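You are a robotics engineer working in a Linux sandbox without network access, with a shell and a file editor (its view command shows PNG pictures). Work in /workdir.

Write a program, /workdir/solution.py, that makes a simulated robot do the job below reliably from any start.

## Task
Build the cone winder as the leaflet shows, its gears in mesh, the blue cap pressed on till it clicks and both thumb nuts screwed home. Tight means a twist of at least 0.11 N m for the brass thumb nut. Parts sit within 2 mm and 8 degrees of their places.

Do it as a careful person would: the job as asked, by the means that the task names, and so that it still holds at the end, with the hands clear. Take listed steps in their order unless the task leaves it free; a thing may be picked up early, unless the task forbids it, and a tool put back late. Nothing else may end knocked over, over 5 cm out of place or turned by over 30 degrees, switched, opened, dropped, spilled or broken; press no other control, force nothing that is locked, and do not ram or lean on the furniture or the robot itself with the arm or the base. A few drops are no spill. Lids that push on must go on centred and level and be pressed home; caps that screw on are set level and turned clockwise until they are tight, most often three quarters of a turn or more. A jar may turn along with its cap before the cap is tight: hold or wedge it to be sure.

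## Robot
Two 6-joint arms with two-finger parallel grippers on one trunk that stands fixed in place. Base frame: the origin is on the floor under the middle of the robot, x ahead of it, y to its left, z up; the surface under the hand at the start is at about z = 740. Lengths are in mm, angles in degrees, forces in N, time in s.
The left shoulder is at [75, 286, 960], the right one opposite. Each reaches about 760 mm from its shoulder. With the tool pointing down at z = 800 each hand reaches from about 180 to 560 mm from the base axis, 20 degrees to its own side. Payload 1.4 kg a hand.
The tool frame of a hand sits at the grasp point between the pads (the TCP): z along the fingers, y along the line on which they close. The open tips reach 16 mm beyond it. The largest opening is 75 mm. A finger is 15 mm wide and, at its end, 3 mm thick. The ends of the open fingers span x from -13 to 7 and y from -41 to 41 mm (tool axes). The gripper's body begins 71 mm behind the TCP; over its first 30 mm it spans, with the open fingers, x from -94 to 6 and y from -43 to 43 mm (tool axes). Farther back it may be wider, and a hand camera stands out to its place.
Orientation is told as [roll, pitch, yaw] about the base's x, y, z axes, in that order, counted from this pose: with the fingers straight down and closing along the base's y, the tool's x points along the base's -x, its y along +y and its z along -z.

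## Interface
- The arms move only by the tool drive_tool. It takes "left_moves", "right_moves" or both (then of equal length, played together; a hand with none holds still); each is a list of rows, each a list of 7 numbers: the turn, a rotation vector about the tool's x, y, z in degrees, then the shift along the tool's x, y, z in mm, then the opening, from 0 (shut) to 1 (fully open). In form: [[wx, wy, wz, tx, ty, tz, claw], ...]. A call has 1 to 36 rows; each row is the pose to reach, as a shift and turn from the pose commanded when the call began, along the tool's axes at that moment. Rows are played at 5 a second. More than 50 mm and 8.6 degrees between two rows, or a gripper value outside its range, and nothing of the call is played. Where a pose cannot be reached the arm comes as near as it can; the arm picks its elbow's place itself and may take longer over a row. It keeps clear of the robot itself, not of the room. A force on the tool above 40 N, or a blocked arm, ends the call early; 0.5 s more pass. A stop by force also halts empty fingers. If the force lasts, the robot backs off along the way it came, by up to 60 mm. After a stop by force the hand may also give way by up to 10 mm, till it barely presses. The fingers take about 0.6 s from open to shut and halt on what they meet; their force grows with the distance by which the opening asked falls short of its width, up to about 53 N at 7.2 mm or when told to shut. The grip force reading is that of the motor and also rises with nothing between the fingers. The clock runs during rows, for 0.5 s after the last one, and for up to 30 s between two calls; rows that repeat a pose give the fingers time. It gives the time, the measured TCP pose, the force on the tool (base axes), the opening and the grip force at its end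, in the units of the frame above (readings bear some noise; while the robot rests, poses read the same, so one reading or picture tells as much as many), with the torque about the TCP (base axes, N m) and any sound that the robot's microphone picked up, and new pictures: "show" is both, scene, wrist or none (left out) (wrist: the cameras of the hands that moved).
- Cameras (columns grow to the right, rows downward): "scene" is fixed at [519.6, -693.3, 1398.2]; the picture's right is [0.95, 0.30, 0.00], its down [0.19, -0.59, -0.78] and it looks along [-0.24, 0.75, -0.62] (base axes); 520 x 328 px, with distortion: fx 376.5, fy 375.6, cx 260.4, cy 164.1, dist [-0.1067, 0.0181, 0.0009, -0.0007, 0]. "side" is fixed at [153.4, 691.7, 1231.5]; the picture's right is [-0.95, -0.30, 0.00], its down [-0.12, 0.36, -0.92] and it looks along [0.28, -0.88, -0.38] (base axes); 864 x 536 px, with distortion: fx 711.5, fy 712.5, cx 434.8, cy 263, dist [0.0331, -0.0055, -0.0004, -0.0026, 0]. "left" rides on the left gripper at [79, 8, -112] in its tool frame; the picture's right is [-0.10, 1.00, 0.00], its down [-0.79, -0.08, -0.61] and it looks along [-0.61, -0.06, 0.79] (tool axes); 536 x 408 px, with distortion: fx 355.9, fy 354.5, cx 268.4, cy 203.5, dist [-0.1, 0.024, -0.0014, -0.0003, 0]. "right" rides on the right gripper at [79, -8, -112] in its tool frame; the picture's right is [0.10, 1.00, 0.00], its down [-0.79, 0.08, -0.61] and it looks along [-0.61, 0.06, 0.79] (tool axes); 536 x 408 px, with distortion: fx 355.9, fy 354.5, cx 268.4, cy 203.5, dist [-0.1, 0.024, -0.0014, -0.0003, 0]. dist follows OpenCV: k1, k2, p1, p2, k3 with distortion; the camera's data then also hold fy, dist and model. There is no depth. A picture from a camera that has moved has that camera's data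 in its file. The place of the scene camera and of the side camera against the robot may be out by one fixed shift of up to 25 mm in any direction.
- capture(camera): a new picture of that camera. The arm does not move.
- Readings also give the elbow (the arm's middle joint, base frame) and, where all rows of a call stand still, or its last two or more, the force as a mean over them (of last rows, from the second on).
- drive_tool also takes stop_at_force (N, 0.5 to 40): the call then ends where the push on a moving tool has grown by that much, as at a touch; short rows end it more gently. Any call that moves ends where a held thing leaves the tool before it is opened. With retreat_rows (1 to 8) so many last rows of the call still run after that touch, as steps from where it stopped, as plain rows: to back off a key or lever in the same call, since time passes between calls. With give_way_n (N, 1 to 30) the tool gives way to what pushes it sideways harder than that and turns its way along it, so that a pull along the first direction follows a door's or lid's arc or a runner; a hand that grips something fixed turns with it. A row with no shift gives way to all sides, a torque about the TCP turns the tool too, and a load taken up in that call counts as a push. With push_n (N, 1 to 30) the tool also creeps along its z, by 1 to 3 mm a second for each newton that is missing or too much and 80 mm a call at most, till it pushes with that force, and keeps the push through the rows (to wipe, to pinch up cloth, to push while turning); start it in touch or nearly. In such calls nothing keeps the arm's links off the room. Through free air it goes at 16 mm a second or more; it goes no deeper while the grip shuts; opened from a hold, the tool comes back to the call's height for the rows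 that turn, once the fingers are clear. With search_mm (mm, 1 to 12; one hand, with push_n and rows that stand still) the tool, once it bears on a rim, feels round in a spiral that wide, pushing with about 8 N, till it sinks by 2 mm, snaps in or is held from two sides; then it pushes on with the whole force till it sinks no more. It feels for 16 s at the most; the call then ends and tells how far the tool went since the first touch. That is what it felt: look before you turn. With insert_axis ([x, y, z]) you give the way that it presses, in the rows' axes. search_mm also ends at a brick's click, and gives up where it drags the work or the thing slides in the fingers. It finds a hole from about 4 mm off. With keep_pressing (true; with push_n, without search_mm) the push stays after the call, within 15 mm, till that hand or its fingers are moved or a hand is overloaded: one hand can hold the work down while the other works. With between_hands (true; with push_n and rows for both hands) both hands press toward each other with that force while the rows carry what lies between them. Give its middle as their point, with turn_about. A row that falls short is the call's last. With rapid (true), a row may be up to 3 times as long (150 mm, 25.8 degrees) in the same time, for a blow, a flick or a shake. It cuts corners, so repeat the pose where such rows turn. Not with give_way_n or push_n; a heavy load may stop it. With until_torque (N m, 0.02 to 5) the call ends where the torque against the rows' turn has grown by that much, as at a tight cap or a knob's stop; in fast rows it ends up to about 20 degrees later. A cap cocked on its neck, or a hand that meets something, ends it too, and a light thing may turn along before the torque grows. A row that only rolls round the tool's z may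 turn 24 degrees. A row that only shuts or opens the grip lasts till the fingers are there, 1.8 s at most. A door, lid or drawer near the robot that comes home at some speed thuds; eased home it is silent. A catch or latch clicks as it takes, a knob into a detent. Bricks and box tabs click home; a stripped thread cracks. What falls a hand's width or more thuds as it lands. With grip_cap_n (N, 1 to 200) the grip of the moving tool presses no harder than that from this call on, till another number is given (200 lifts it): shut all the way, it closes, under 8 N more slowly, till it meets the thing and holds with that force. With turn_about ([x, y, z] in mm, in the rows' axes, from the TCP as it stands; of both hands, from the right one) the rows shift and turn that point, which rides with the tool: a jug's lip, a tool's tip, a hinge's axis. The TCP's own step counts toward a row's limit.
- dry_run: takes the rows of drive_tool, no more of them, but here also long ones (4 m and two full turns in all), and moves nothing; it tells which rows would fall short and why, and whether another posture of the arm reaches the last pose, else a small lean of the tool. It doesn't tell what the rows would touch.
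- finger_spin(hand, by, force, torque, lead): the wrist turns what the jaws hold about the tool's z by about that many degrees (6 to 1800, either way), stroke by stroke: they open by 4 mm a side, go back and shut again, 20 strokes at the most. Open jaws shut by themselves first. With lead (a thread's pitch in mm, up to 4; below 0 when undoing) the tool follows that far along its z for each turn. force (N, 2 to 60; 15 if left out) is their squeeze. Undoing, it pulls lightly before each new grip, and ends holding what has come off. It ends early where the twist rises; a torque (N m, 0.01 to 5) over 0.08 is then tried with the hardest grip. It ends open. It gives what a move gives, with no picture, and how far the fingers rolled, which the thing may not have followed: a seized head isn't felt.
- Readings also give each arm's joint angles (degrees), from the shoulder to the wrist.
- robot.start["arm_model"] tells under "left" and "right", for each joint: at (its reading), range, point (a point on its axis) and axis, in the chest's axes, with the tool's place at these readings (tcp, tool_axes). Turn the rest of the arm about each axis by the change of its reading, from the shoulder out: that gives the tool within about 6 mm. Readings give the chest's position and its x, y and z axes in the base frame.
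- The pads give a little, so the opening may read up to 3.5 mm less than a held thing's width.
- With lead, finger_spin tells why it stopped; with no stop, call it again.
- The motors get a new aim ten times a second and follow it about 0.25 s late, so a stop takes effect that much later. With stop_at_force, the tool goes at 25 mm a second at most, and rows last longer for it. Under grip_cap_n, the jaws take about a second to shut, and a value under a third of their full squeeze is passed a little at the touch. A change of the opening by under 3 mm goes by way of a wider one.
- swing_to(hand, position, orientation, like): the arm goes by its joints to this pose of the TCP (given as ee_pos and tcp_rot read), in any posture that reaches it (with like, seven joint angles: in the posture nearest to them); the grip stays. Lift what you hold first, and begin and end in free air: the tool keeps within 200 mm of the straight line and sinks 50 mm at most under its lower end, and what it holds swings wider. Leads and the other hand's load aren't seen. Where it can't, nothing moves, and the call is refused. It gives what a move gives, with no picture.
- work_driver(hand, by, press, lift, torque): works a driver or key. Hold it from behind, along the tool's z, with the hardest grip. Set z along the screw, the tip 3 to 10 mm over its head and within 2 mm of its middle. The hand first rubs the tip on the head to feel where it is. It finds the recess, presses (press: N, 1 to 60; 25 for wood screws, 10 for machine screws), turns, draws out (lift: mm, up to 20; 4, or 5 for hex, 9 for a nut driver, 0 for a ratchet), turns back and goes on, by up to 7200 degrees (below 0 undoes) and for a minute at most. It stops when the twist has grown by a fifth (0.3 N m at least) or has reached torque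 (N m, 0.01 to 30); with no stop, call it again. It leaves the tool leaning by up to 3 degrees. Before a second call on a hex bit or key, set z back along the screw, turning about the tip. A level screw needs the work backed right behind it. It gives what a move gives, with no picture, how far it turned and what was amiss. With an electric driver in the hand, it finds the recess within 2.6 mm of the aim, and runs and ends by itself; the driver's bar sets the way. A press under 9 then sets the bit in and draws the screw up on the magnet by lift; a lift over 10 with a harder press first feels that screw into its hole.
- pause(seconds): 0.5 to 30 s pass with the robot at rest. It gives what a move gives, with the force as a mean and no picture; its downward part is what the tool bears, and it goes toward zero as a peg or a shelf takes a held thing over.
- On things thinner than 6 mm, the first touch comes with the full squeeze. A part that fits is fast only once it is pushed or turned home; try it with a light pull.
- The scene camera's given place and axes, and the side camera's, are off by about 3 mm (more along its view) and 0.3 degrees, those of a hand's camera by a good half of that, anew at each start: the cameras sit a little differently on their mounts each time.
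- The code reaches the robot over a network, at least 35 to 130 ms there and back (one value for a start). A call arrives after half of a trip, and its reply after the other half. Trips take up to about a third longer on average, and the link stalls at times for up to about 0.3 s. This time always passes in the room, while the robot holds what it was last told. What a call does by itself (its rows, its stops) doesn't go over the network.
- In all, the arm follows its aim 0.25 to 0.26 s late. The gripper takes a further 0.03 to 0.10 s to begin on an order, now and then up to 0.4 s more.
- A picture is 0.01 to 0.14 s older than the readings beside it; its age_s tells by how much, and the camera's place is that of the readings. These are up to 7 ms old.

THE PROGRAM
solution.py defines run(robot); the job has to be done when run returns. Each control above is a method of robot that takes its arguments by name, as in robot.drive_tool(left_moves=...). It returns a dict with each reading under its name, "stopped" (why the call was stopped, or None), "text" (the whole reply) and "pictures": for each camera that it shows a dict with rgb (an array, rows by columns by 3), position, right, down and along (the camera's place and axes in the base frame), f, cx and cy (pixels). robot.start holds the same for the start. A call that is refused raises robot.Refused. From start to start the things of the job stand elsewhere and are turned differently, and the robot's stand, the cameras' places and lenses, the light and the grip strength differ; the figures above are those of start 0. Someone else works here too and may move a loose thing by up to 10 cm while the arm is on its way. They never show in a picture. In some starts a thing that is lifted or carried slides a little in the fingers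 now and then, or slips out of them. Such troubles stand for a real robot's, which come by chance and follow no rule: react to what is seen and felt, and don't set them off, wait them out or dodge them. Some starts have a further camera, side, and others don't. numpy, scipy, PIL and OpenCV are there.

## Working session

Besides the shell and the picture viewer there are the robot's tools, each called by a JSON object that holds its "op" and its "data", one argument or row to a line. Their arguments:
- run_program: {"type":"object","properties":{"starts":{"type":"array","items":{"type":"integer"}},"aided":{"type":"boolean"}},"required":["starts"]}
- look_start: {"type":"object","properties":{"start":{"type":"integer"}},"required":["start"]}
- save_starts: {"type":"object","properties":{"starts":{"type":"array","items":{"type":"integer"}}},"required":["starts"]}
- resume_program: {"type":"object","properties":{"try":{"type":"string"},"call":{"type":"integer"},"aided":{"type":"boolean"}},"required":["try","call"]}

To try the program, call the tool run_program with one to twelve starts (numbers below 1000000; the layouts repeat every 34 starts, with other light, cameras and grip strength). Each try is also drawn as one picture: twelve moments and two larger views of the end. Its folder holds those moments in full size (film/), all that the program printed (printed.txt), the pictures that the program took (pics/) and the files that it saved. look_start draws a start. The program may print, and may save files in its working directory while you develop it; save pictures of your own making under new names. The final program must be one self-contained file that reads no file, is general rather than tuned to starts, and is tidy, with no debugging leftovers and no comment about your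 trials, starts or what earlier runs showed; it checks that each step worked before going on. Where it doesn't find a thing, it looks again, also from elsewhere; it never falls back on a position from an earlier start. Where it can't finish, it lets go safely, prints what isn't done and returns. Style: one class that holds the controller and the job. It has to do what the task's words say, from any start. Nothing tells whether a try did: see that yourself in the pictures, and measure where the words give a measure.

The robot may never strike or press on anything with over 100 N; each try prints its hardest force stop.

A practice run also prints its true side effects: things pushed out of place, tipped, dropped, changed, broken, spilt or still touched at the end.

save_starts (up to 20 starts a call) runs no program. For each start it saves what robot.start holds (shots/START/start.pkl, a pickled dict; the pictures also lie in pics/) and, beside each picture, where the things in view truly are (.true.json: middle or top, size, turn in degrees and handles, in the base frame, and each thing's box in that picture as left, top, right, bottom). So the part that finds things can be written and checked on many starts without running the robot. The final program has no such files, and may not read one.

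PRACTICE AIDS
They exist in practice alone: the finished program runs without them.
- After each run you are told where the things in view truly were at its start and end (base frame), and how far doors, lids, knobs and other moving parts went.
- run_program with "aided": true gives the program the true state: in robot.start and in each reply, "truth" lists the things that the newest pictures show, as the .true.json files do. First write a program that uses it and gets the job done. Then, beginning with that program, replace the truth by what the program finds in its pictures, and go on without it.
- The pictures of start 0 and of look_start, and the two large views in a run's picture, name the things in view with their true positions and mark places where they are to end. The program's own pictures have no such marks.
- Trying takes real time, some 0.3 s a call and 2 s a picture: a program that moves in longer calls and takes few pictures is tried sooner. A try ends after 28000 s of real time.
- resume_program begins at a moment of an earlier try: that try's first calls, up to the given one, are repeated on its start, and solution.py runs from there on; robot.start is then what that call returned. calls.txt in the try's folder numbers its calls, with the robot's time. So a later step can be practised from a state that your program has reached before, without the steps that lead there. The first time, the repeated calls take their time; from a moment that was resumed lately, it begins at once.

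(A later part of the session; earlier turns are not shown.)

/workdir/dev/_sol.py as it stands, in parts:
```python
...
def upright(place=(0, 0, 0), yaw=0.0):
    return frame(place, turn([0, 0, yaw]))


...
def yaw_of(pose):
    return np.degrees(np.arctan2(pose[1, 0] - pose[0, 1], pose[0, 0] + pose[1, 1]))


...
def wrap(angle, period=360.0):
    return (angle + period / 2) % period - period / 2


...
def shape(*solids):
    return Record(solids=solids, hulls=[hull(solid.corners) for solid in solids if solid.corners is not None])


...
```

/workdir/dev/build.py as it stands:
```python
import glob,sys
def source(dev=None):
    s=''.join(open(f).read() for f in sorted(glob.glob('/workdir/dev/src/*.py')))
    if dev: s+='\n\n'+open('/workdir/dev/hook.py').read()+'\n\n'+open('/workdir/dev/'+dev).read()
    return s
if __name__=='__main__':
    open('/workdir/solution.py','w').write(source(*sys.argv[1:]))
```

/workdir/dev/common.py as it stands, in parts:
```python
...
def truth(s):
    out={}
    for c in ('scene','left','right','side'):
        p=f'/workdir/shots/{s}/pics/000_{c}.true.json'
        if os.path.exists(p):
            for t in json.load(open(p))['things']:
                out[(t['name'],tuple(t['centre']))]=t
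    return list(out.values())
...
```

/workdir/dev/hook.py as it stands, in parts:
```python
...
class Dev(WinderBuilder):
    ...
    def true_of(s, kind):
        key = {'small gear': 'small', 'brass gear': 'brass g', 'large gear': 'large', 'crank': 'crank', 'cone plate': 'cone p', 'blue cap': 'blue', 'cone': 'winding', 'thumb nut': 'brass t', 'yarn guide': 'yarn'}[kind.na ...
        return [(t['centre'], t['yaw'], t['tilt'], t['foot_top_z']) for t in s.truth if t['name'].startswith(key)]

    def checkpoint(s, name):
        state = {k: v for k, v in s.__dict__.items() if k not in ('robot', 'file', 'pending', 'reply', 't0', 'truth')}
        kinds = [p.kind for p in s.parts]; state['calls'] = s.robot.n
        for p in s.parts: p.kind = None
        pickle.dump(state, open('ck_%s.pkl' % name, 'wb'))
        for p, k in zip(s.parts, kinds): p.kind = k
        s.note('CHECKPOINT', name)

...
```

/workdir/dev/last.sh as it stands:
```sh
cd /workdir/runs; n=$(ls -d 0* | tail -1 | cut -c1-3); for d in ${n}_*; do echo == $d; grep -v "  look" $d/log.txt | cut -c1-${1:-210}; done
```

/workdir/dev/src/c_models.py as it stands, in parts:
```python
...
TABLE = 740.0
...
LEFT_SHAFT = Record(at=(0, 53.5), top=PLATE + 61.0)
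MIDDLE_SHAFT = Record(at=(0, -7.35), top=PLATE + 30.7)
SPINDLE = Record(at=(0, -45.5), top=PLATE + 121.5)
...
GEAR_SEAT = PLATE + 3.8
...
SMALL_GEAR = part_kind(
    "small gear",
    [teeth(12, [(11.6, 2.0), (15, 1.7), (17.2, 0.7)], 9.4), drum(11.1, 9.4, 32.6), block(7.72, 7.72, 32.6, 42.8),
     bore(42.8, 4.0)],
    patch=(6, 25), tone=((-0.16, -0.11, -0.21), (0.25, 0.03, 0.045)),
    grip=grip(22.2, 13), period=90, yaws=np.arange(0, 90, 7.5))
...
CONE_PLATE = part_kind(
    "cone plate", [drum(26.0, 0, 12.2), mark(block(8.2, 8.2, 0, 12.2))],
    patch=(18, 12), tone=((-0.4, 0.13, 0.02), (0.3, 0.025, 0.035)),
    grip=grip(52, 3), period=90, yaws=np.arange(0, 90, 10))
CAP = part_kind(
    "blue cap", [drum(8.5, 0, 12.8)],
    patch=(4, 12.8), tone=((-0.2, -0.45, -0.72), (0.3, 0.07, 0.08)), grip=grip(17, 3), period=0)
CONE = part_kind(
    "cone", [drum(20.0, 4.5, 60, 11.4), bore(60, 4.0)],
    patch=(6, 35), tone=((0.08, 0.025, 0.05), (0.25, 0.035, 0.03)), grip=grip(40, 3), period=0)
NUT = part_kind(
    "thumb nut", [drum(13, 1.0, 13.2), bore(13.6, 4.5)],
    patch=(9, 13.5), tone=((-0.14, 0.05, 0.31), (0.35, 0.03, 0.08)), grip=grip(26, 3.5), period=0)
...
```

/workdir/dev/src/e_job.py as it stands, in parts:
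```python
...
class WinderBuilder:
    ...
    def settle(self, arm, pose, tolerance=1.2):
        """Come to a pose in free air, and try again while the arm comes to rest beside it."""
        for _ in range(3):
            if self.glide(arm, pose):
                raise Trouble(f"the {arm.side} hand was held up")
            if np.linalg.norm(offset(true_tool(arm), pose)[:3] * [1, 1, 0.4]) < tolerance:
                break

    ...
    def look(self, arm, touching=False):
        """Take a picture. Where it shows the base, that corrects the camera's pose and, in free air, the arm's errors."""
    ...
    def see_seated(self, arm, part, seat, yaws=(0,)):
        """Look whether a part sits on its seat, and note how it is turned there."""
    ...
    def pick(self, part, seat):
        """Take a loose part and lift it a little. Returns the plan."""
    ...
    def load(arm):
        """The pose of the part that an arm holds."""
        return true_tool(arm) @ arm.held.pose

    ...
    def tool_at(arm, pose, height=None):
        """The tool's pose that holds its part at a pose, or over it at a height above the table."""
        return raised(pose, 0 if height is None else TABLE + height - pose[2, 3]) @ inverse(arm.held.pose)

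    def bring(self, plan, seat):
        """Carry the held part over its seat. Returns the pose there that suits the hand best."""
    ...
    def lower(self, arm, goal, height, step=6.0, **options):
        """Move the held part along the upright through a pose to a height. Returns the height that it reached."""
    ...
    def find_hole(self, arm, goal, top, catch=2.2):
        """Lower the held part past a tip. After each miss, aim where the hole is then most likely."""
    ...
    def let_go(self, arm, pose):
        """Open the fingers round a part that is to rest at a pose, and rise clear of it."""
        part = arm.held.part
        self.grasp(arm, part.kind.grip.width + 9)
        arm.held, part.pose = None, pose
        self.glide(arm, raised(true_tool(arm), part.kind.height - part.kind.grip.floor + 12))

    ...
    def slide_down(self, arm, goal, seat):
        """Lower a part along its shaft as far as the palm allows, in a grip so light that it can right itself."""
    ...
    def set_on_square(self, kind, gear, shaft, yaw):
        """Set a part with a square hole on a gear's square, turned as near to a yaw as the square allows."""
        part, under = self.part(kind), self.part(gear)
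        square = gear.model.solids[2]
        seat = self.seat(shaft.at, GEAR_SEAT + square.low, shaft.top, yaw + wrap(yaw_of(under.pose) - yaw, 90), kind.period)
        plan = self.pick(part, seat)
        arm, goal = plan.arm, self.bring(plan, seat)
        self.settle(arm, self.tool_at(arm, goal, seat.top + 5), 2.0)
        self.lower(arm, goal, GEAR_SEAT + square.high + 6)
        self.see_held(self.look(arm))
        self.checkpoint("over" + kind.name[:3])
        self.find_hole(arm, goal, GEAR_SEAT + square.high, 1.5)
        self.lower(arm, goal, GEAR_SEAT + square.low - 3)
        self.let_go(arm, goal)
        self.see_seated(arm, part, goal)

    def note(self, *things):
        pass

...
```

```bash
cd /workdir/dev; python - <<'E'
s=open('src/e_job.py').read()
s=s.replace('''    def note(self, *things):''','''    def press_cap(self, arm, goal):
        """Push the held cap down its shaft, harder and harder till it clicks."""
        self.settle(arm, self.tool_at(arm, goal, MIDDLE_SHAFT.top + 4), 1)
        for depth in (4, 12, 20, 28, 36, 46, 56):
            self.lower(arm, goal, goal[2, 3] - TABLE - depth)
            if "snap" in self.reply["text"]:
                break
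        self.lower(arm, goal, goal[2, 3] - TABLE)

    def set_cone(self):
        part, seat = self.part(CONE), self.seat(SPINDLE.at, GEAR_SEAT + 44.8, SPINDLE.top)
        plan = self.pick(part, seat)
        arm, goal = plan.arm, self.bring(plan, seat)
        self.find_hole(arm, goal, seat.top)
        self.slide_down(arm, goal, seat)
        self.let_go(arm, goal)
        self.see_seated(arm, part, goal)

    def note(self, *things):''')
s=s.replace('        self.checkpoint("over" + kind.name[:3])\n','').replace("yaw + wrap(yaw_of(under.pose) - yaw, 90), kind.period)","yaw + wrap(yaw_of(under.pose) - yaw, 90), kind.period)")
open('src/e_job.py','w').write(s)
E
cat > x7.py <<'E'
RESUME = ('012_start0', 'overcap')
def experiment(w):
    arm = w.arms[0]; goal = w.seat(MIDDLE_SHAFT.at, GEAR_SEAT + 19.5, 0).pose @ upright(yaw=yaw_of(w.load(arm)))
    w.press_cap(arm, goal); w.let_go(arm, goal); w.see_seated(arm, w.part(CAP), goal); w.checkpoint('cap')
    w.see_seated(arm, w.part(SMALL_GEAR), w.part(SMALL_GEAR).pose)
    w.set_on_square(CONE_PLATE, SMALL_GEAR, SPINDLE, 0); w.checkpoint('plate')
    w.set_cone(); w.checkpoint('cone')
    part = w.part(NUT); seat = w.seat(LEFT_SHAFT.at, GEAR_SEAT + 45.8, LEFT_SHAFT.top)
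    plan = w.pick(part, seat); arm = plan.arm; goal = w.bring(plan, seat); w.checkpoint('overnut')
    w.settle(arm, w.tool_at(arm, goal, seat.top + 4), 1)
    w.lower(arm, goal, seat.top - 8, 3); w.look(arm, True); w.note(w.true_of(NUT))
    w.lower(arm, goal, seat.top - 14, 3); w.look(arm, True); w.note(w.true_of(NUT))
    w.checkpoint('onnut')
E
python build.py x7.py
```

```text
(no output)
```

{"op": "resume_program", "data": {
  "try": "012_start0",
  "call": 141,
  "aided": true
}}

```text
start 0: the program ran to its end; ended at 357 s after 87 calls; force stops 0; side effects: winder nut0 is still touched; picture: runs/013_start0/film.png
truly, at the start (base frame, mm): large gear wheel middle [471.0, 161.0, 763.0], turned -103.0 degrees; brass gear wheel middle [479.0, -189.0, 749.0], turned -75.0 degrees; small gear wheel middle [411.0, -185.0, 762.0], turned -79.0 degrees; crank handle middle [365.0, 159.0, 766.0], turned -115.0 degrees; cone plate middle [288.0, -140.0, 746.0], turned -59.0 degrees; winding cone middle [353.0, -243.0, 770.0], turned -81.0 degrees; yarn guide middle [451.0, -284.0, 787.0], turned -124.0 degrees; brass thumb nut middle [374.0, 85.0, 747.0], turned -90.0 degrees; brass thumb nut middle [275.0, 32.0, 747.0], turned -57.0 degrees; blue cap middle [246.0, 96.0, 747.0], turned -71.0 degrees; black peg middle [380.0, 265.0, 761.0], turned -90.0 degrees; black peg middle [420.0, 265.0, 761.0], turned -90.0 degrees; black peg middle [380.0, 305.0, 761.0], turned -90.0 degrees; black peg middle [460.0, 265.0, 761.0], turned -90.0 degrees; black peg middle [420.0, 305.0, 761.0], turned -90.0 degrees; black peg middle [380.0, 345.0, 761.0], turned -90.0 degrees
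truly, at the end (base frame, mm): large gear wheel middle [465.0, 26.0, 779.0], turned -90.0 degrees; brass gear wheel middle [465.0, -35.0, 765.0], turned -14.0 degrees; small gear wheel middle [465.0, -73.0, 778.0], turned -79.0 degrees; crank handle middle [465.0, 52.0, 815.0], turned -90.0 degrees; cone plate middle [465.0, -73.0, 796.0], turned -169.0 degrees; winding cone middle [465.0, -72.0, 832.0], turned -81.0 degrees; yarn guide middle [451.0, -284.0, 787.0], turned -124.0 degrees; brass thumb nut middle [469.0, 25.0, 822.0], turned -90.0 degrees; brass thumb nut middle [275.0, 32.0, 747.0], turned -57.0 degrees; blue cap middle [465.0, -35.0, 782.0], turned -102.0 degrees; black peg middle [460.0, 265.0, 761.0], turned -90.0 degrees; black peg middle [500.0, 265.0, 761.0], turned -90.0 degrees; leaflet middle [705.0, -81.0, 873.0], turned -86.0 degrees; black peg middle [420.0, 265.0, 761.0], turned -90.0 degrees; black peg middle [380.0, 265.0, 761.0], turned -90.0 degrees; red peg middle [540.0, 305.0, 761.0], turned -90.0 degrees
```

```bash
/workdir/dev/last.sh
```

```text
== 013_start0
[143 243/4]   lowered to 31.30 [ 1.1  0.4  2.7 -0.  -0.3 -0.1] [-0.6, -0.9, 1.6] 16.40
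[144 244/6]   lowered to 23.30 [ 1.5  0.7 10.2 -0.  -0.3 -0.1] [1.3, 0.5, 5.7] 16.40
[145 246/8]   ROBOT ['heard: snap']
[145 246/8]   lowered to 15.30 [ 1.4  0.9 16.6  0.1 -0.4 -0.1] [1.3, 1.4, 9.8] 16.40
[146 247/11]   lowered to 35.30 [ 1.2 -0.1 -2.4  0.1 -0.2 -0.1] [1.2, 0.7, -0.3] 16.40
[149 249/15] seated blue cap 0.59 27.66 [-0.2 -0.9 -0.8 -0.  -0.   0. ] [([465.0, -35.0, 782.0], -102.0, 0, [776.0, 789.0])]
[149 249/15] CHECKPOINT cap
[150 249/16] seated small gear 0.54 110.60 [-0.4 -0.7  1.   0.1 -0.3 -1.3] [([465.0, -72.0, 778.0], -79.0, 0, [756.0, 799.0])]
[150 249/18] plan cone plate right 25.00 72.00 -38.22 1.93
[152 257/26] located 0.43 [ 1.  -6.4  0.  -0.2  0.  -0.1] [([288.0, -140.0, 746.0], -59.0, 0, [740.0, 752.0])]
[156 261/32] at grip 0.41 [ 0.  -2.   0.2 -0.3  0.1 -0.1]
[159 264/37] held 52.60 0.52 76.34 [ 0.5  0.8 -0.1 -0.5  0.5 -0.2] [ 282.8 -133.8  760.7   -0.8    0.7   30.5] [([290.0, -140.0, 766.0], -59.0, 0, [760.0, 772.0])]
[161 270/45] held 52.60 0.58 83.99 [ 1.  -0.6 -0.6  0.6  0.  -0.1] [460.4 -66.1 886.4   0.3   0.7 -79.6] [([468.0, -76.0, 891.0], -169.0, 1, [885.0, 898.0])]
[164 275/53]   lowered to 64.60 [-0.3 -0.1  2.3 -0.1 -0.2  0.1] [0.3, 0.1, 0.1] 52.60
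[165 275/54] held 52.60 0.59 79.07 [ 0.3 -0.4 -0.4 -0.7 -0.3  0.1] [458.5 -65.6 806.2  -0.4  -0.9 -79. ] [([466.0, -75.0, 813.0], -169.0, 2, [806.0, 820.0])]
[166 276/56]   over [0. 0.] [-1.3  0.   4.1 -0.3 -0.2  0.4]
[167 278/58]   lowered to 51.60 [ 0.1  0.3  5.8  0.1 -0.2  0.1] [0.7, 0.2, 4.2] 52.60
[168 279/60]   lowered to 66.60 [-1.3 -1.3 -3.3 -0.3  0.5  0.1] [-0.5, -0.4, -1.6] 52.60
[169 280/61]   over [-0.5 -0.5] [ 0.5  0.3  3.2  0.2 -0.1  0. ]
[170 282/64]   lowered to 51.60 [ 0.5  0.6  5.8  0.3 -0.3 -0.1] [0.4, 0.8, 2.6] 52.60
[171 283/66]   lowered to 66.60 [-2.3 -1.4 -4.1 -0.1  0.4 -0.1] [0.0, 1.4, -1.8] 52.60
[172 283/67] held 52.60 0.60 80.02 [ 0.3 -0.1 -0.1 -0.1 -0.2  0.2] [456.2 -66.2 801.9  -0.2   0.1 -79.2] [([464.0, -75.0, 809.0], -169.0, 1, [802.0, 815.0])]
[174 285/70]   over [-0.5 -1. ] [-0.6 -1.2  6.1  0.  -0.  -0.1]
[175 287/72]   lowered to 51.60 [ 1.   0.5  6.7  0.2 -0.3 -0. ] [-0.2, 1.0, 5.0] 52.60
[176 288/74]   lowered to 66.60 [-1.  -1.5 -2.8 -0.4  0.6 -0.2] [-0.3, -0.5, -1.5] 52.60
[179 291/79]   over [-1.5 -0.5] [-2.  -2.   2.6 -0.2  0.2 -0.1]
[180 293/81]   lowered to 51.60 [ 1.2  1.9  5.4  0.3 -0.6 -0. ] [-0.5, -0.5, 2.4] 52.50
[181 294/83]   lowered to 66.60 [-0.6  0.1 -2.5 -0.3  0.2  0.1] [-0.3, -0.7, -1.6] 52.50
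[182 294/84] held 52.50 0.60 80.14 [ 0.1  0.  -0.  -0.  -0.1  0. ] [456.9 -65.2 804.3  -0.3  -0.1 -79.2] [([464.0, -74.0, 811.0], -169.0, 1, [805.0, 817.0])]
[183 295/85]   over [-1.5 -1. ] [-1.  -0.6  4.8 -0.1 -0.4  0.1]
[184 297/87]   lowered to 51.60 [ 0.2  1.7  3.1  0.3 -0.5  0.2] [-0.9, 0.1, -0.4] 52.50
[185 298/90]   lowered to 45.40 [-1.1  0.7  3.5  0.1 -0.1  0.1] [1.0, 0.3, 3.5] 52.50
[188 301/94] seated cone plate 0.64 89.03 [-0.7  0.1  0.4 -0.1  0.   0.4] [([465.0, -73.0, 796.0], -169.0, 0, [790.0, 802.0])]
[188 301/94] CHECKPOINT plate
[188 301/96] plan cone right 15.00 0.00 0.00 6.43
[190 306/102] located 0.35 [-1.7 -4.8  0.1  0.  -0.  -0. ] [([353.0, -243.0, 770.0], -81.0, 0, [740.0, 800.0])]
[194 312/108] at grip 0.22 [-0.   0.8  0.   0.2 -0.3  0. ]
[197 315/113] held 38.20 0.32 36.68 [ 0.1 -1.  -0.2 -0.6 -1.  -0.1] [ 347.4 -238.2  758.8   -0.2   -1.2   -0.5] [([354.0, -244.0, 789.0], -81.0, 0, [759.0, 819.0])]
[199 319/120] held 38.20 0.37 41.86 [-0.3 -0.2 -0.3 -0.3  0.5  0. ] [460.1 -64.2 886.9  -0.2   0.3  -0.5] [([467.0, -71.0, 916.0], -81.0, 1, [886.0, 946.0])]
[200 320/121]   over [0. 0.] [ 1.   0.3  3.2 -0.2  0.2 -0.3]
[201 322/124]   lowered to 126.50 [ 1.1  0.2  8.4  0.3 -0.9  0.2] [2.9, 0.8, 6.1] 38.20
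[202 323/125]   lowered to 141.50 [-0.8  0.3  2.1  0.1 -0.2  0.2] [0.2, -0.5, -0.6] 38.20
[203 324/127]   over [-1.  0.] [-1.1  0.3  4.3  0.2 -0.1  0.2]
[204 326/130]   lowered to 126.50 [ 0.1 -0.5  1.  -0.1 -0.2  0.1] [0.0, 0.4, 0.6] 38.20
[206 329/134]   lowered to 60.60 [-1.1 -0.8  2.1 -0.3 -0.   0.2] [0.0, 0.1, 1.0] 38.60
[209 332/139] seated cone 0.34 34.24 [-0.2  0.2  9.9 -0.1  0.  -0. ] [([465.0, -72.0, 832.0], -81.0, 0, [802.0, 862.0])]
[209 332/139] CHECKPOINT cone
[209 332/140] plan thumb nut left 20.00 0.00 0.00 4.04
[212 340/147] located 0.55 [-1.3  1.   0.4 -0.  -0.  -0. ] [([374.0, 85.0, 747.0], -90.0, 0, [740.0, 755.0]), ([275.0, 32.0, 747.0], -57.0, 0, [740.0, 755.0])]
[218 346/153] at grip 0.49 [-1.6  0.4  1.  -0.   0.2 -0. ]
[221 349/157] held 25.90 0.53 35.12 [ 0.  -0.1  0.  -0.1 -1.8  0. ] [363.9  95.7 759.9   0.2  -1.5   0. ] [([372.0, 86.0, 767.0], -90.0, 0, [759.0, 774.0]), ([275.0, 32.0, 747.0], -57.0, 0, [740.0, 755.0])]
[223 351/162] held 25.90 0.58 38.92 [-0.3  0.   0.1 -0.1  0.2 -0. ] [458.2  35.4 828.8  -0.2  -0.    0.1] [([467.0, 26.0, 835.0], -90.0, 2, [826.0, 843.0]), ([275.0, 32.0, 747.0], -57.0, 0, [740.0, 755.0])]
[223 351/162] CHECKPOINT overnut
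[225 354/166]   lowered to 65.00 [ 0.4 -0.6 10.9 -0.2  0.2  0. ] [0.9, -1.0, 7.0] 25.90
[226 354/167] [([468.0, 25.0, 822.0], -90.0, 2, [814.0, 830.0]), ([275.0, 32.0, 747.0], -57.0, 0, [740.0, 755.0])]
[227 357/170]   lowered to 59.00 [ 0.8 -0.5 16.6 -0.3 -0.1 -0. ] [1.7, -1.9, 9.4] 25.90
[228 357/171] [([469.0, 25.0, 822.0], -90.0, 2, [814.0, 830.0]), ([275.0, 32.0, 747.0], -57.0, 0, [740.0, 755.0])]
[228 357/171] CHECKPOINT onnut
```

```bash
cd /workdir/runs/013_start0; cat > /workdir/dev/sheet.py <<'E'
import cv2,numpy as np,sys
d=sys.argv[1]; ks=[int(k) for k in sys.argv[2].split(',')]; y0,y1,x0,x1=[int(v) for v in sys.argv[3].split(',')] if len(sys.argv)>3 else (300,816,330,750)
z=float(sys.argv[4]) if len(sys.argv)>4 else 1
ims=[]
for k in ks:
    im=cv2.resize(cv2.imread('/workdir/runs/%s/v%03d.jpg'%(d,k))[y0:y1,x0:x1],None,fx=z,fy=z,interpolation=cv2.INTER_AREA); cv2.putText(im,str(k),(3,20),0,.7,(0,0,255),2); ims.append(im)
n=max(1,min(len(ims),1750//ims[0].shape[1]))
while len(ims)%n: ims.append(ims[0]*0)
cv2.imwrite('/workdir/view/t.png',np.vstack([np.hstack(ims[i:i+n]) for i in range(0,len(ims),n)]))
E
grep look log.txt | cut -c1-150 | tail -13; python /workdir/dev/sheet.py 013_start0 $(ls v0* | tail -11 | cut -c2-4 | sed -n '1p;2p;4p;5p;6p;7p;9p;11p' | paste -sd,)
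```

```text
[182 294/84]   look 49 r [453.7 -62.4 825.8] h-37.7 t-25.8 base True 0.64 57 [ 0.   0.4  0.1  0.   0.  -0. ] sd [0.2 0.1 0.2]
[188 301/94]   look 50 r [454.8 -61.1 831.2] h-37.7 t-25.6 base True 0.64 59 [ 0.1  0.  -0.  -0.1  0.   0. ] sd [0.2 0.1 0.2]
[190 306/102]   look 51 r [ 346.4 -228.8  844.1] h0.3 t-15.2 base True 0.57 42 [ 0.1 -0.6 -0.9 -0.1  0.1 -0. ] sd [0.4 0.4 0.4]
[194 312/108]   look 52 r [ 343.2 -237.1  759.8] h-0.0 t-14.7 base False 0.42 16 [-1.   0.1 -0.  -0.  -0.   0. ] sd [1.1 0.8 0.6]
[197 315/113]   look 53 r [ 346.1 -237.2  779.2] h-0.4 t-14.9 base False 0.45 23 [-0.1 -0.3 -0.7 -0.   0.1 -0.1] sd [0.9 0.7 0.6]
[199 319/120]   look 54 r [459.4 -63.1 907.7] h-0.5 t-13.9 base True 0.71 52 [-0.5  0.3 -0.1  0.1  0.1  0. ] sd [0.2 0.1 0.3]
[209 332/139]   look 55 r [455.9 -64.2 892. ] h0.2 t-14.0 base True 0.69 43 [-0.1 -0.2 -0.3 -0.   0.  -0. ] sd [0.2 0.1 0.3]
[212 340/147]   look 56 l [364.3  92.9 793.9] h0.0 t-19.8 base True 0.73 94 [ 0.3 -0.5  1.4 -0.1 -0.2 -0. ] sd [0.4 0.3 0.3]
[218 346/153]   look 57 l [366.   94.6 760.4] h0.0 t-20.2 base True 0.68 69 [ 0.2 -0.3  0.6 -0.  -0.  -0. ] sd [0.4 0.3 0.2]
[221 349/157]   look 58 l [363.6  95.7 779.7] h-0.0 t-19.9 base True 0.74 84 [ 0.   0.4  0.1  0.  -0.   0. ] sd [0.4 0.3 0.2]
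[223 351/162]   look 59 l [458.5  35.5 848.6] h0.1 t-18.6 base True 0.62 32 [ 0.3  0.4  0.1 -0.  -0.  -0. ] sd [0.3 0.1 0.4]
[226 354/167]   look 60 l [460.2  34.4 837.2] h0.0 t-18.1 base True 0.64 31 [ 0.4 -0.5 -1.6  0.  -0.4  0. ] sd [0.5 0.2 0.7]
[228 357/171]   look 61 l [460.3  34.3 837.4] h-0.1 t-18.3 base True 0.66 32 [ 0.6 -0.4 -1.9  0.1 -0.4  0.1] sd [0.4 0.1 0.6]
```

View /workdir/view/t.png

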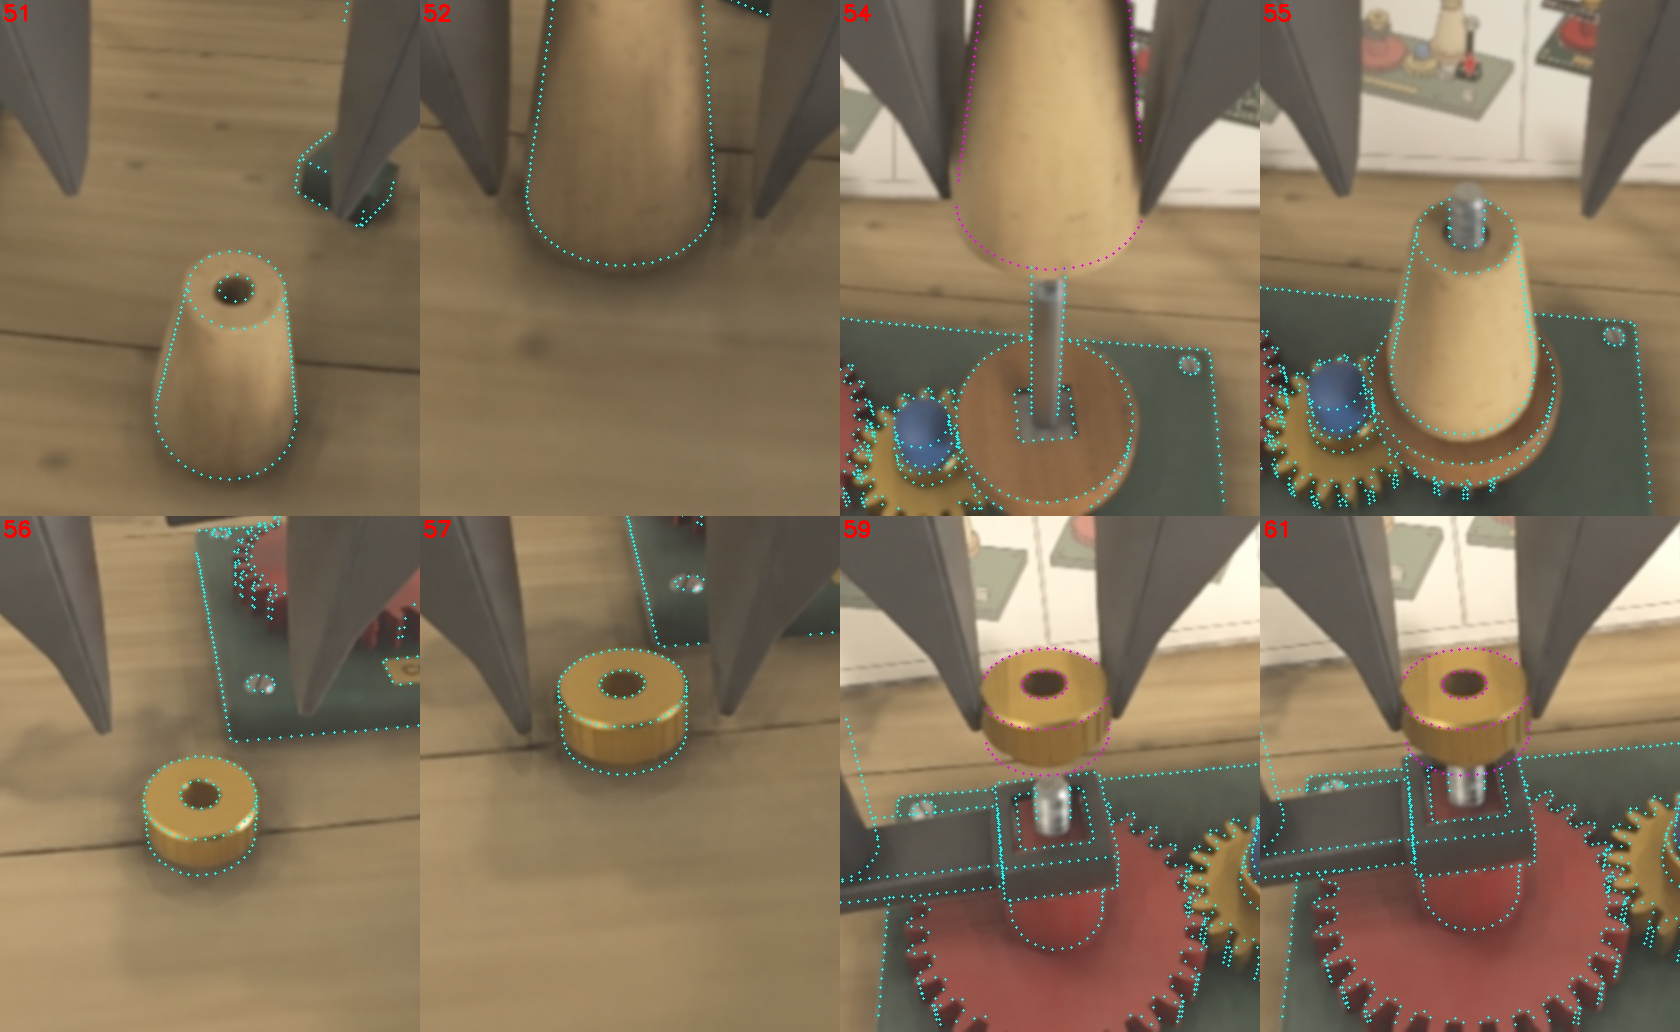

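```bash
cd /workdir/dev; python - <<'E'
from lib import *
seen=set()
for t in truth(0):
    if t['name'] not in seen: seen.add(t['name']); print(t)
E
cat dims.py | head -70; python - <<'E'
import cv2,glob,numpy as np
f=sorted(glob.glob('/workdir/runs/013_start0/pics/*left.png')); g=sorted(glob.glob('/workdir/runs/011_start10/pics/*right.png'))
a=cv2.imread(f[-4])[::-1,::-1][190:300,200:330]; b=cv2.imread(f[-3])[::-1,::-1][190:300,200:330]; c=cv2.imread(g[-3])[::-1,::-1][260:370,60:190]
cv2.imwrite('/workdir/view/t.png',cv2.resize(np.hstack([a,b,c]),None,fx=4.5,fy=4.5,interpolation=cv2.INTER_CUBIC))
E
```

```text
{'name': 'large gear wheel', 'centre': [471.0, 161.0, 763.0], 'size': [80.0, 79.0, 46.0], 'yaw': -103.0, 'tilt': 0, 'foot_top_z': [740.0, 785.0], 'box': [250, 438, 331, 509]}
{'name': 'brass gear wheel', 'centre': [479.0, -189.0, 749.0], 'size': [49.0, 50.0, 19.0], 'yaw': -75.0, 'tilt': 0, 'foot_top_z': [740.0, 759.0], 'box': [385, 313, 418, 336]}
{'name': 'small gear wheel', 'centre': [411.0, -185.0, 762.0], 'size': [34.0, 34.0, 44.0], 'yaw': -79.0, 'tilt': 0, 'foot_top_z': [740.0, 783.0], 'box': [433, 306, 458, 342]}
{'name': 'crank handle', 'centre': [365.0, 159.0, 766.0], 'size': [76.0, 27.0, 53.0], 'yaw': -115.0, 'tilt': 0, 'foot_top_z': [740.0, 793.0], 'box': [353, 467, 425, 526]}
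{'name': 'cone plate', 'centre': [288.0, -140.0, 746.0], 'size': [53.0, 53.0, 12.0], 'yaw': -59.0, 'tilt': 0, 'foot_top_z': [740.0, 752.0], 'box': [504, 347, 546, 375]}
{'name': 'winding cone', 'centre': [353.0, -243.0, 770.0], 'size': [40.0, 40.0, 60.0], 'yaw': -81.0, 'tilt': 0, 'foot_top_z': [740.0, 800.0], 'box': [481, 283, 508, 330]}
{'name': 'yarn guide', 'centre': [451.0, -284.0, 787.0], 'size': [30.0, 22.0, 94.0], 'yaw': -124.0, 'tilt': 0, 'foot_top_z': [740.0, 833.0], 'box': [427, 248, 451, 309]}
{'name': 'brass thumb nut', 'centre': [374.0, 85.0, 747.0], 'size': [27.0, 27.0, 15.0], 'yaw': -90.0, 'tilt': 0, 'foot_top_z': [740.0, 755.0], 'box': [393, 436, 418, 460]}
{'name': 'blue cap', 'centre': [246.0, 96.0, 747.0], 'size': [18.0, 18.0, 14.0], 'yaw': -71.0, 'tilt': 0, 'foot_top_z': [740.0, 753.0], 'box': [512, 471, 531, 491]}
{'name': 'black peg', 'centre': [380.0, 265.0, 761.0], 'size': [13.0, 13.0, 33.0], 'yaw': -90.0, 'tilt': 0, 'foot_top_z': [745.0, 778.0]}
from calq import *
import vis, sys
from vis import *
L=pickle.load(open('../runs/005_start0/log.pkl','rb'))
def drawm(view,model,pose,z=3,blockers=(),im=None,col=(0,255,255)):
    if im is None:
        im=cv2.resize(view.rgb,None,fx=z,fy=z,interpolation=cv2.INTER_CUBIC); im=np.clip(255*(im/255.)**.75,0,255).astype(np.uint8)
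    s=sight(view,model,pose,blockers)
    for u in s.pixels: cv2.circle(im,tuple(np.int32(np.round((u+.5)*z-.5))),1,col,-1)
    return im,s.pixels
P={
'small gear wheel':(lambda g:shape(teeth(12,[(g['r0'],g['w0']),(15,g['w1']),(17.2,g['w2'])],g['t'],g['ph']),drum(g['r'],g['t'],g['h']),block(g['s'],g['s'],g['h'],g['H']),mark(drum(g['b'],0,g['H']))),dict(r0=11.9,w0=1.6,w1=1.5,w2=.5,t=10.,ph=0.,r=11.,h=32.,s=7.5,H=43.,b=4.5)),
'brass gear wheel':(lambda g:shape(teeth(18,[(g['r0'],g['w0']),(22.5,g['w1']),(24.8,g['w2'])],g['t'],g['ph']),drum(g['r'],g['t'],g['H']),mark(drum(g['b'],0,g['H']))),dict(r0=19.4,w0=1.9,w1=1.6,w2=.6,t=9.,ph=10.,r=10.,H=18.,b=4.)),
'large gear wheel':(lambda g:shape(teeth(30,[(g['r0'],g['w0']),(37.5,g['w1']),(39.8,g['w2'])],g['t'],g['ph']),drum(g['r'],g['t'],g['h']),block(g['s'],g['s'],g['h'],g['H']),mark(drum(g['b'],0,g['H']))),dict(r0=34.4,w0=2.2,w1=1.6,w2=.7,t=10.,ph=0.,r=12.,h=34.,s=7.5,H=45.,b=4.5)),
'cone plate':(lambda g:shape(drum(26.,0,g['H']),mark(block(g['s'],g['s'],0,g['H']))),dict(H=12.,s=8.2)),
'winding cone':(lambda g:shape(drum(g['r'],g['z'],60,g['top']),mark(drum(g['b'],0,60))),dict(r=20.,z=5.,top=11.5,b=4.2)),
'yarn guide':(lambda g:shape(block(15,g['w'],0,g['h']),drum(g['r'],g['h'],g['H'],rims=(1,0))),dict(w=11.,h=17.,r=5.,H=75.)),
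'crank handle':(lambda g:shape(block(g['s'],g['s'],0,g['h']),mark(block(g['b'],g['b'],0,g['h'])),block(g['l']/2,g['w'],g['z0'],g['z1'],at=(-g['s']-g['l']/2,0)),drum(g['r'],g['z1'],g['k'],at=(-g['d'],0),rims=(1,0)),drum(g['r'],g['k'],g['H'],g['top'],at=(-g['d'],0),rims=(0,1))),dict(s=13.,h=12.,b=8.2,l=48.,w=9.,z0=0.,z1=8.,r=8.3,k=48.,d=51.,H=52.5,top=5.)),
'brass thumb nut2':(lambda g:shape(drum(13,g['z'],g['h'],rims=(1,0)),drum(13,g['h'],g['H'],g['top'],rims=(0,1)),mark(drum(g['b'],0,g['H']))),dict(z=0.5,h=12.5,H=14.,top=12.,b=4.5)),
'blue cap':(lambda g:shape(drum(8.5,0,g['H'])),dict(H=13.)),
}
if __name__=='__main__':
  T={t['name']+('2' if t['centre'][0]==275 else ''):t for t in truth(0)}
  ims=[]
  for name,(mk,g) in P.items():
    V=[]; t0=T[name]; pose=upright(np.r_[t0['centre'][:2],740],t0['yaw'])
    if name=='crank handle': pose=pose@frame((24.5,0,0))
    for t,c,r in L:
        if t==name:
            h=list(r['pictures'])[0]; p=r['pictures'][h]; R,pc,_,_=truecam(h,p,r,c); v=make_view(p,frame(pc,R.T))
            if name=='blue cap' and V: continue
            m=mk(g)
            best=max((fit(v,m,nudge(pose,np.array([a,b,0,0,0,y])),spread_of(4,4,1.5,.2,.2,3),(4,3,2)) for a in range(-16,8,3) for b in range(-9,10,3) for y in (0,)),key=lambda f:f.support)
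            V.append([v,best.pose])
    keys=list(g); n=len(keys); g0=dict(g)
    for rng in (4,4,3,3,2,2,2):
        H=np.zeros((n+6*len(V),)*2); b=np.zeros(len(H)); H[:n,:n]=np.eye(n)*.5; b[:n]=[.5*(g0[k]-g[k]) for k in keys]
        for i,(v,po) in enumerate(V):
            s=sight(v,mk(g),po); sh,me=find_edges(v,s,rng); J=[]
            for k in keys:
                gg=dict(g); gg[k]+=1e-4; s2=sight(v,mk(gg),po)
                J.append(((s2.pixels-s.pixels)*s.normals).sum(1)/1e-4 if len(s2.pixels)==len(s.pixels) else 0*sh)
            for k in range(6): J.append(((project(v,carry(nudge(po,np.eye(6)[k]*.01),s.local))-s.pixels)*s.normals).sum(1)/.01)
            J=np.clip(np.array(J).T,-10,10); w=me*s.weight/(1+(sh/(rng/3))**2)**2; ix=np.r_[:n,n+6*i:n+6*i+6]
            H[np.ix_(ix,ix)]+=J.T@(J*w[:,None]); b[ix]+=J.T@(w*sh)
            W=1/np.array([3,3,4,.2,.2,1])**2; H[ix[n:],ix[n:]]+=W; b[ix[n:]]+=W*offset(po,pose)*[0,0,1,1,1,1]
        x=np.linalg.solve(H,b)
        for k,dd in zip(keys,x): g[k]+=dd
        for i in range(len(V)): V[i][1]=nudge(V[i][1],x[n+6*i:][:6])
    print(name,{k:round(float(v),2) for k,v in g.items()})
    for v,po in V:
        print('   ',offset(pose,po),'%.2f'%fit(v,mk(g),po,spread_of(1,1,1,.2,.2,1),(2,)).support)
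        im,px=drawm(v,mk(g),po); c=(px.min(0)+px.max(0))/2*3; sz=int(max(np.ptp(px,axis=0).max()*3+30,320))
        ims.append(cv2.resize(cv2.getRectSubPix(im,(sz,sz),tuple(map(float,c))),(320,320),interpolation=cv2.INTER_AREA)[::-1,::-1])
  save('a.png',tile(ims,5))
```

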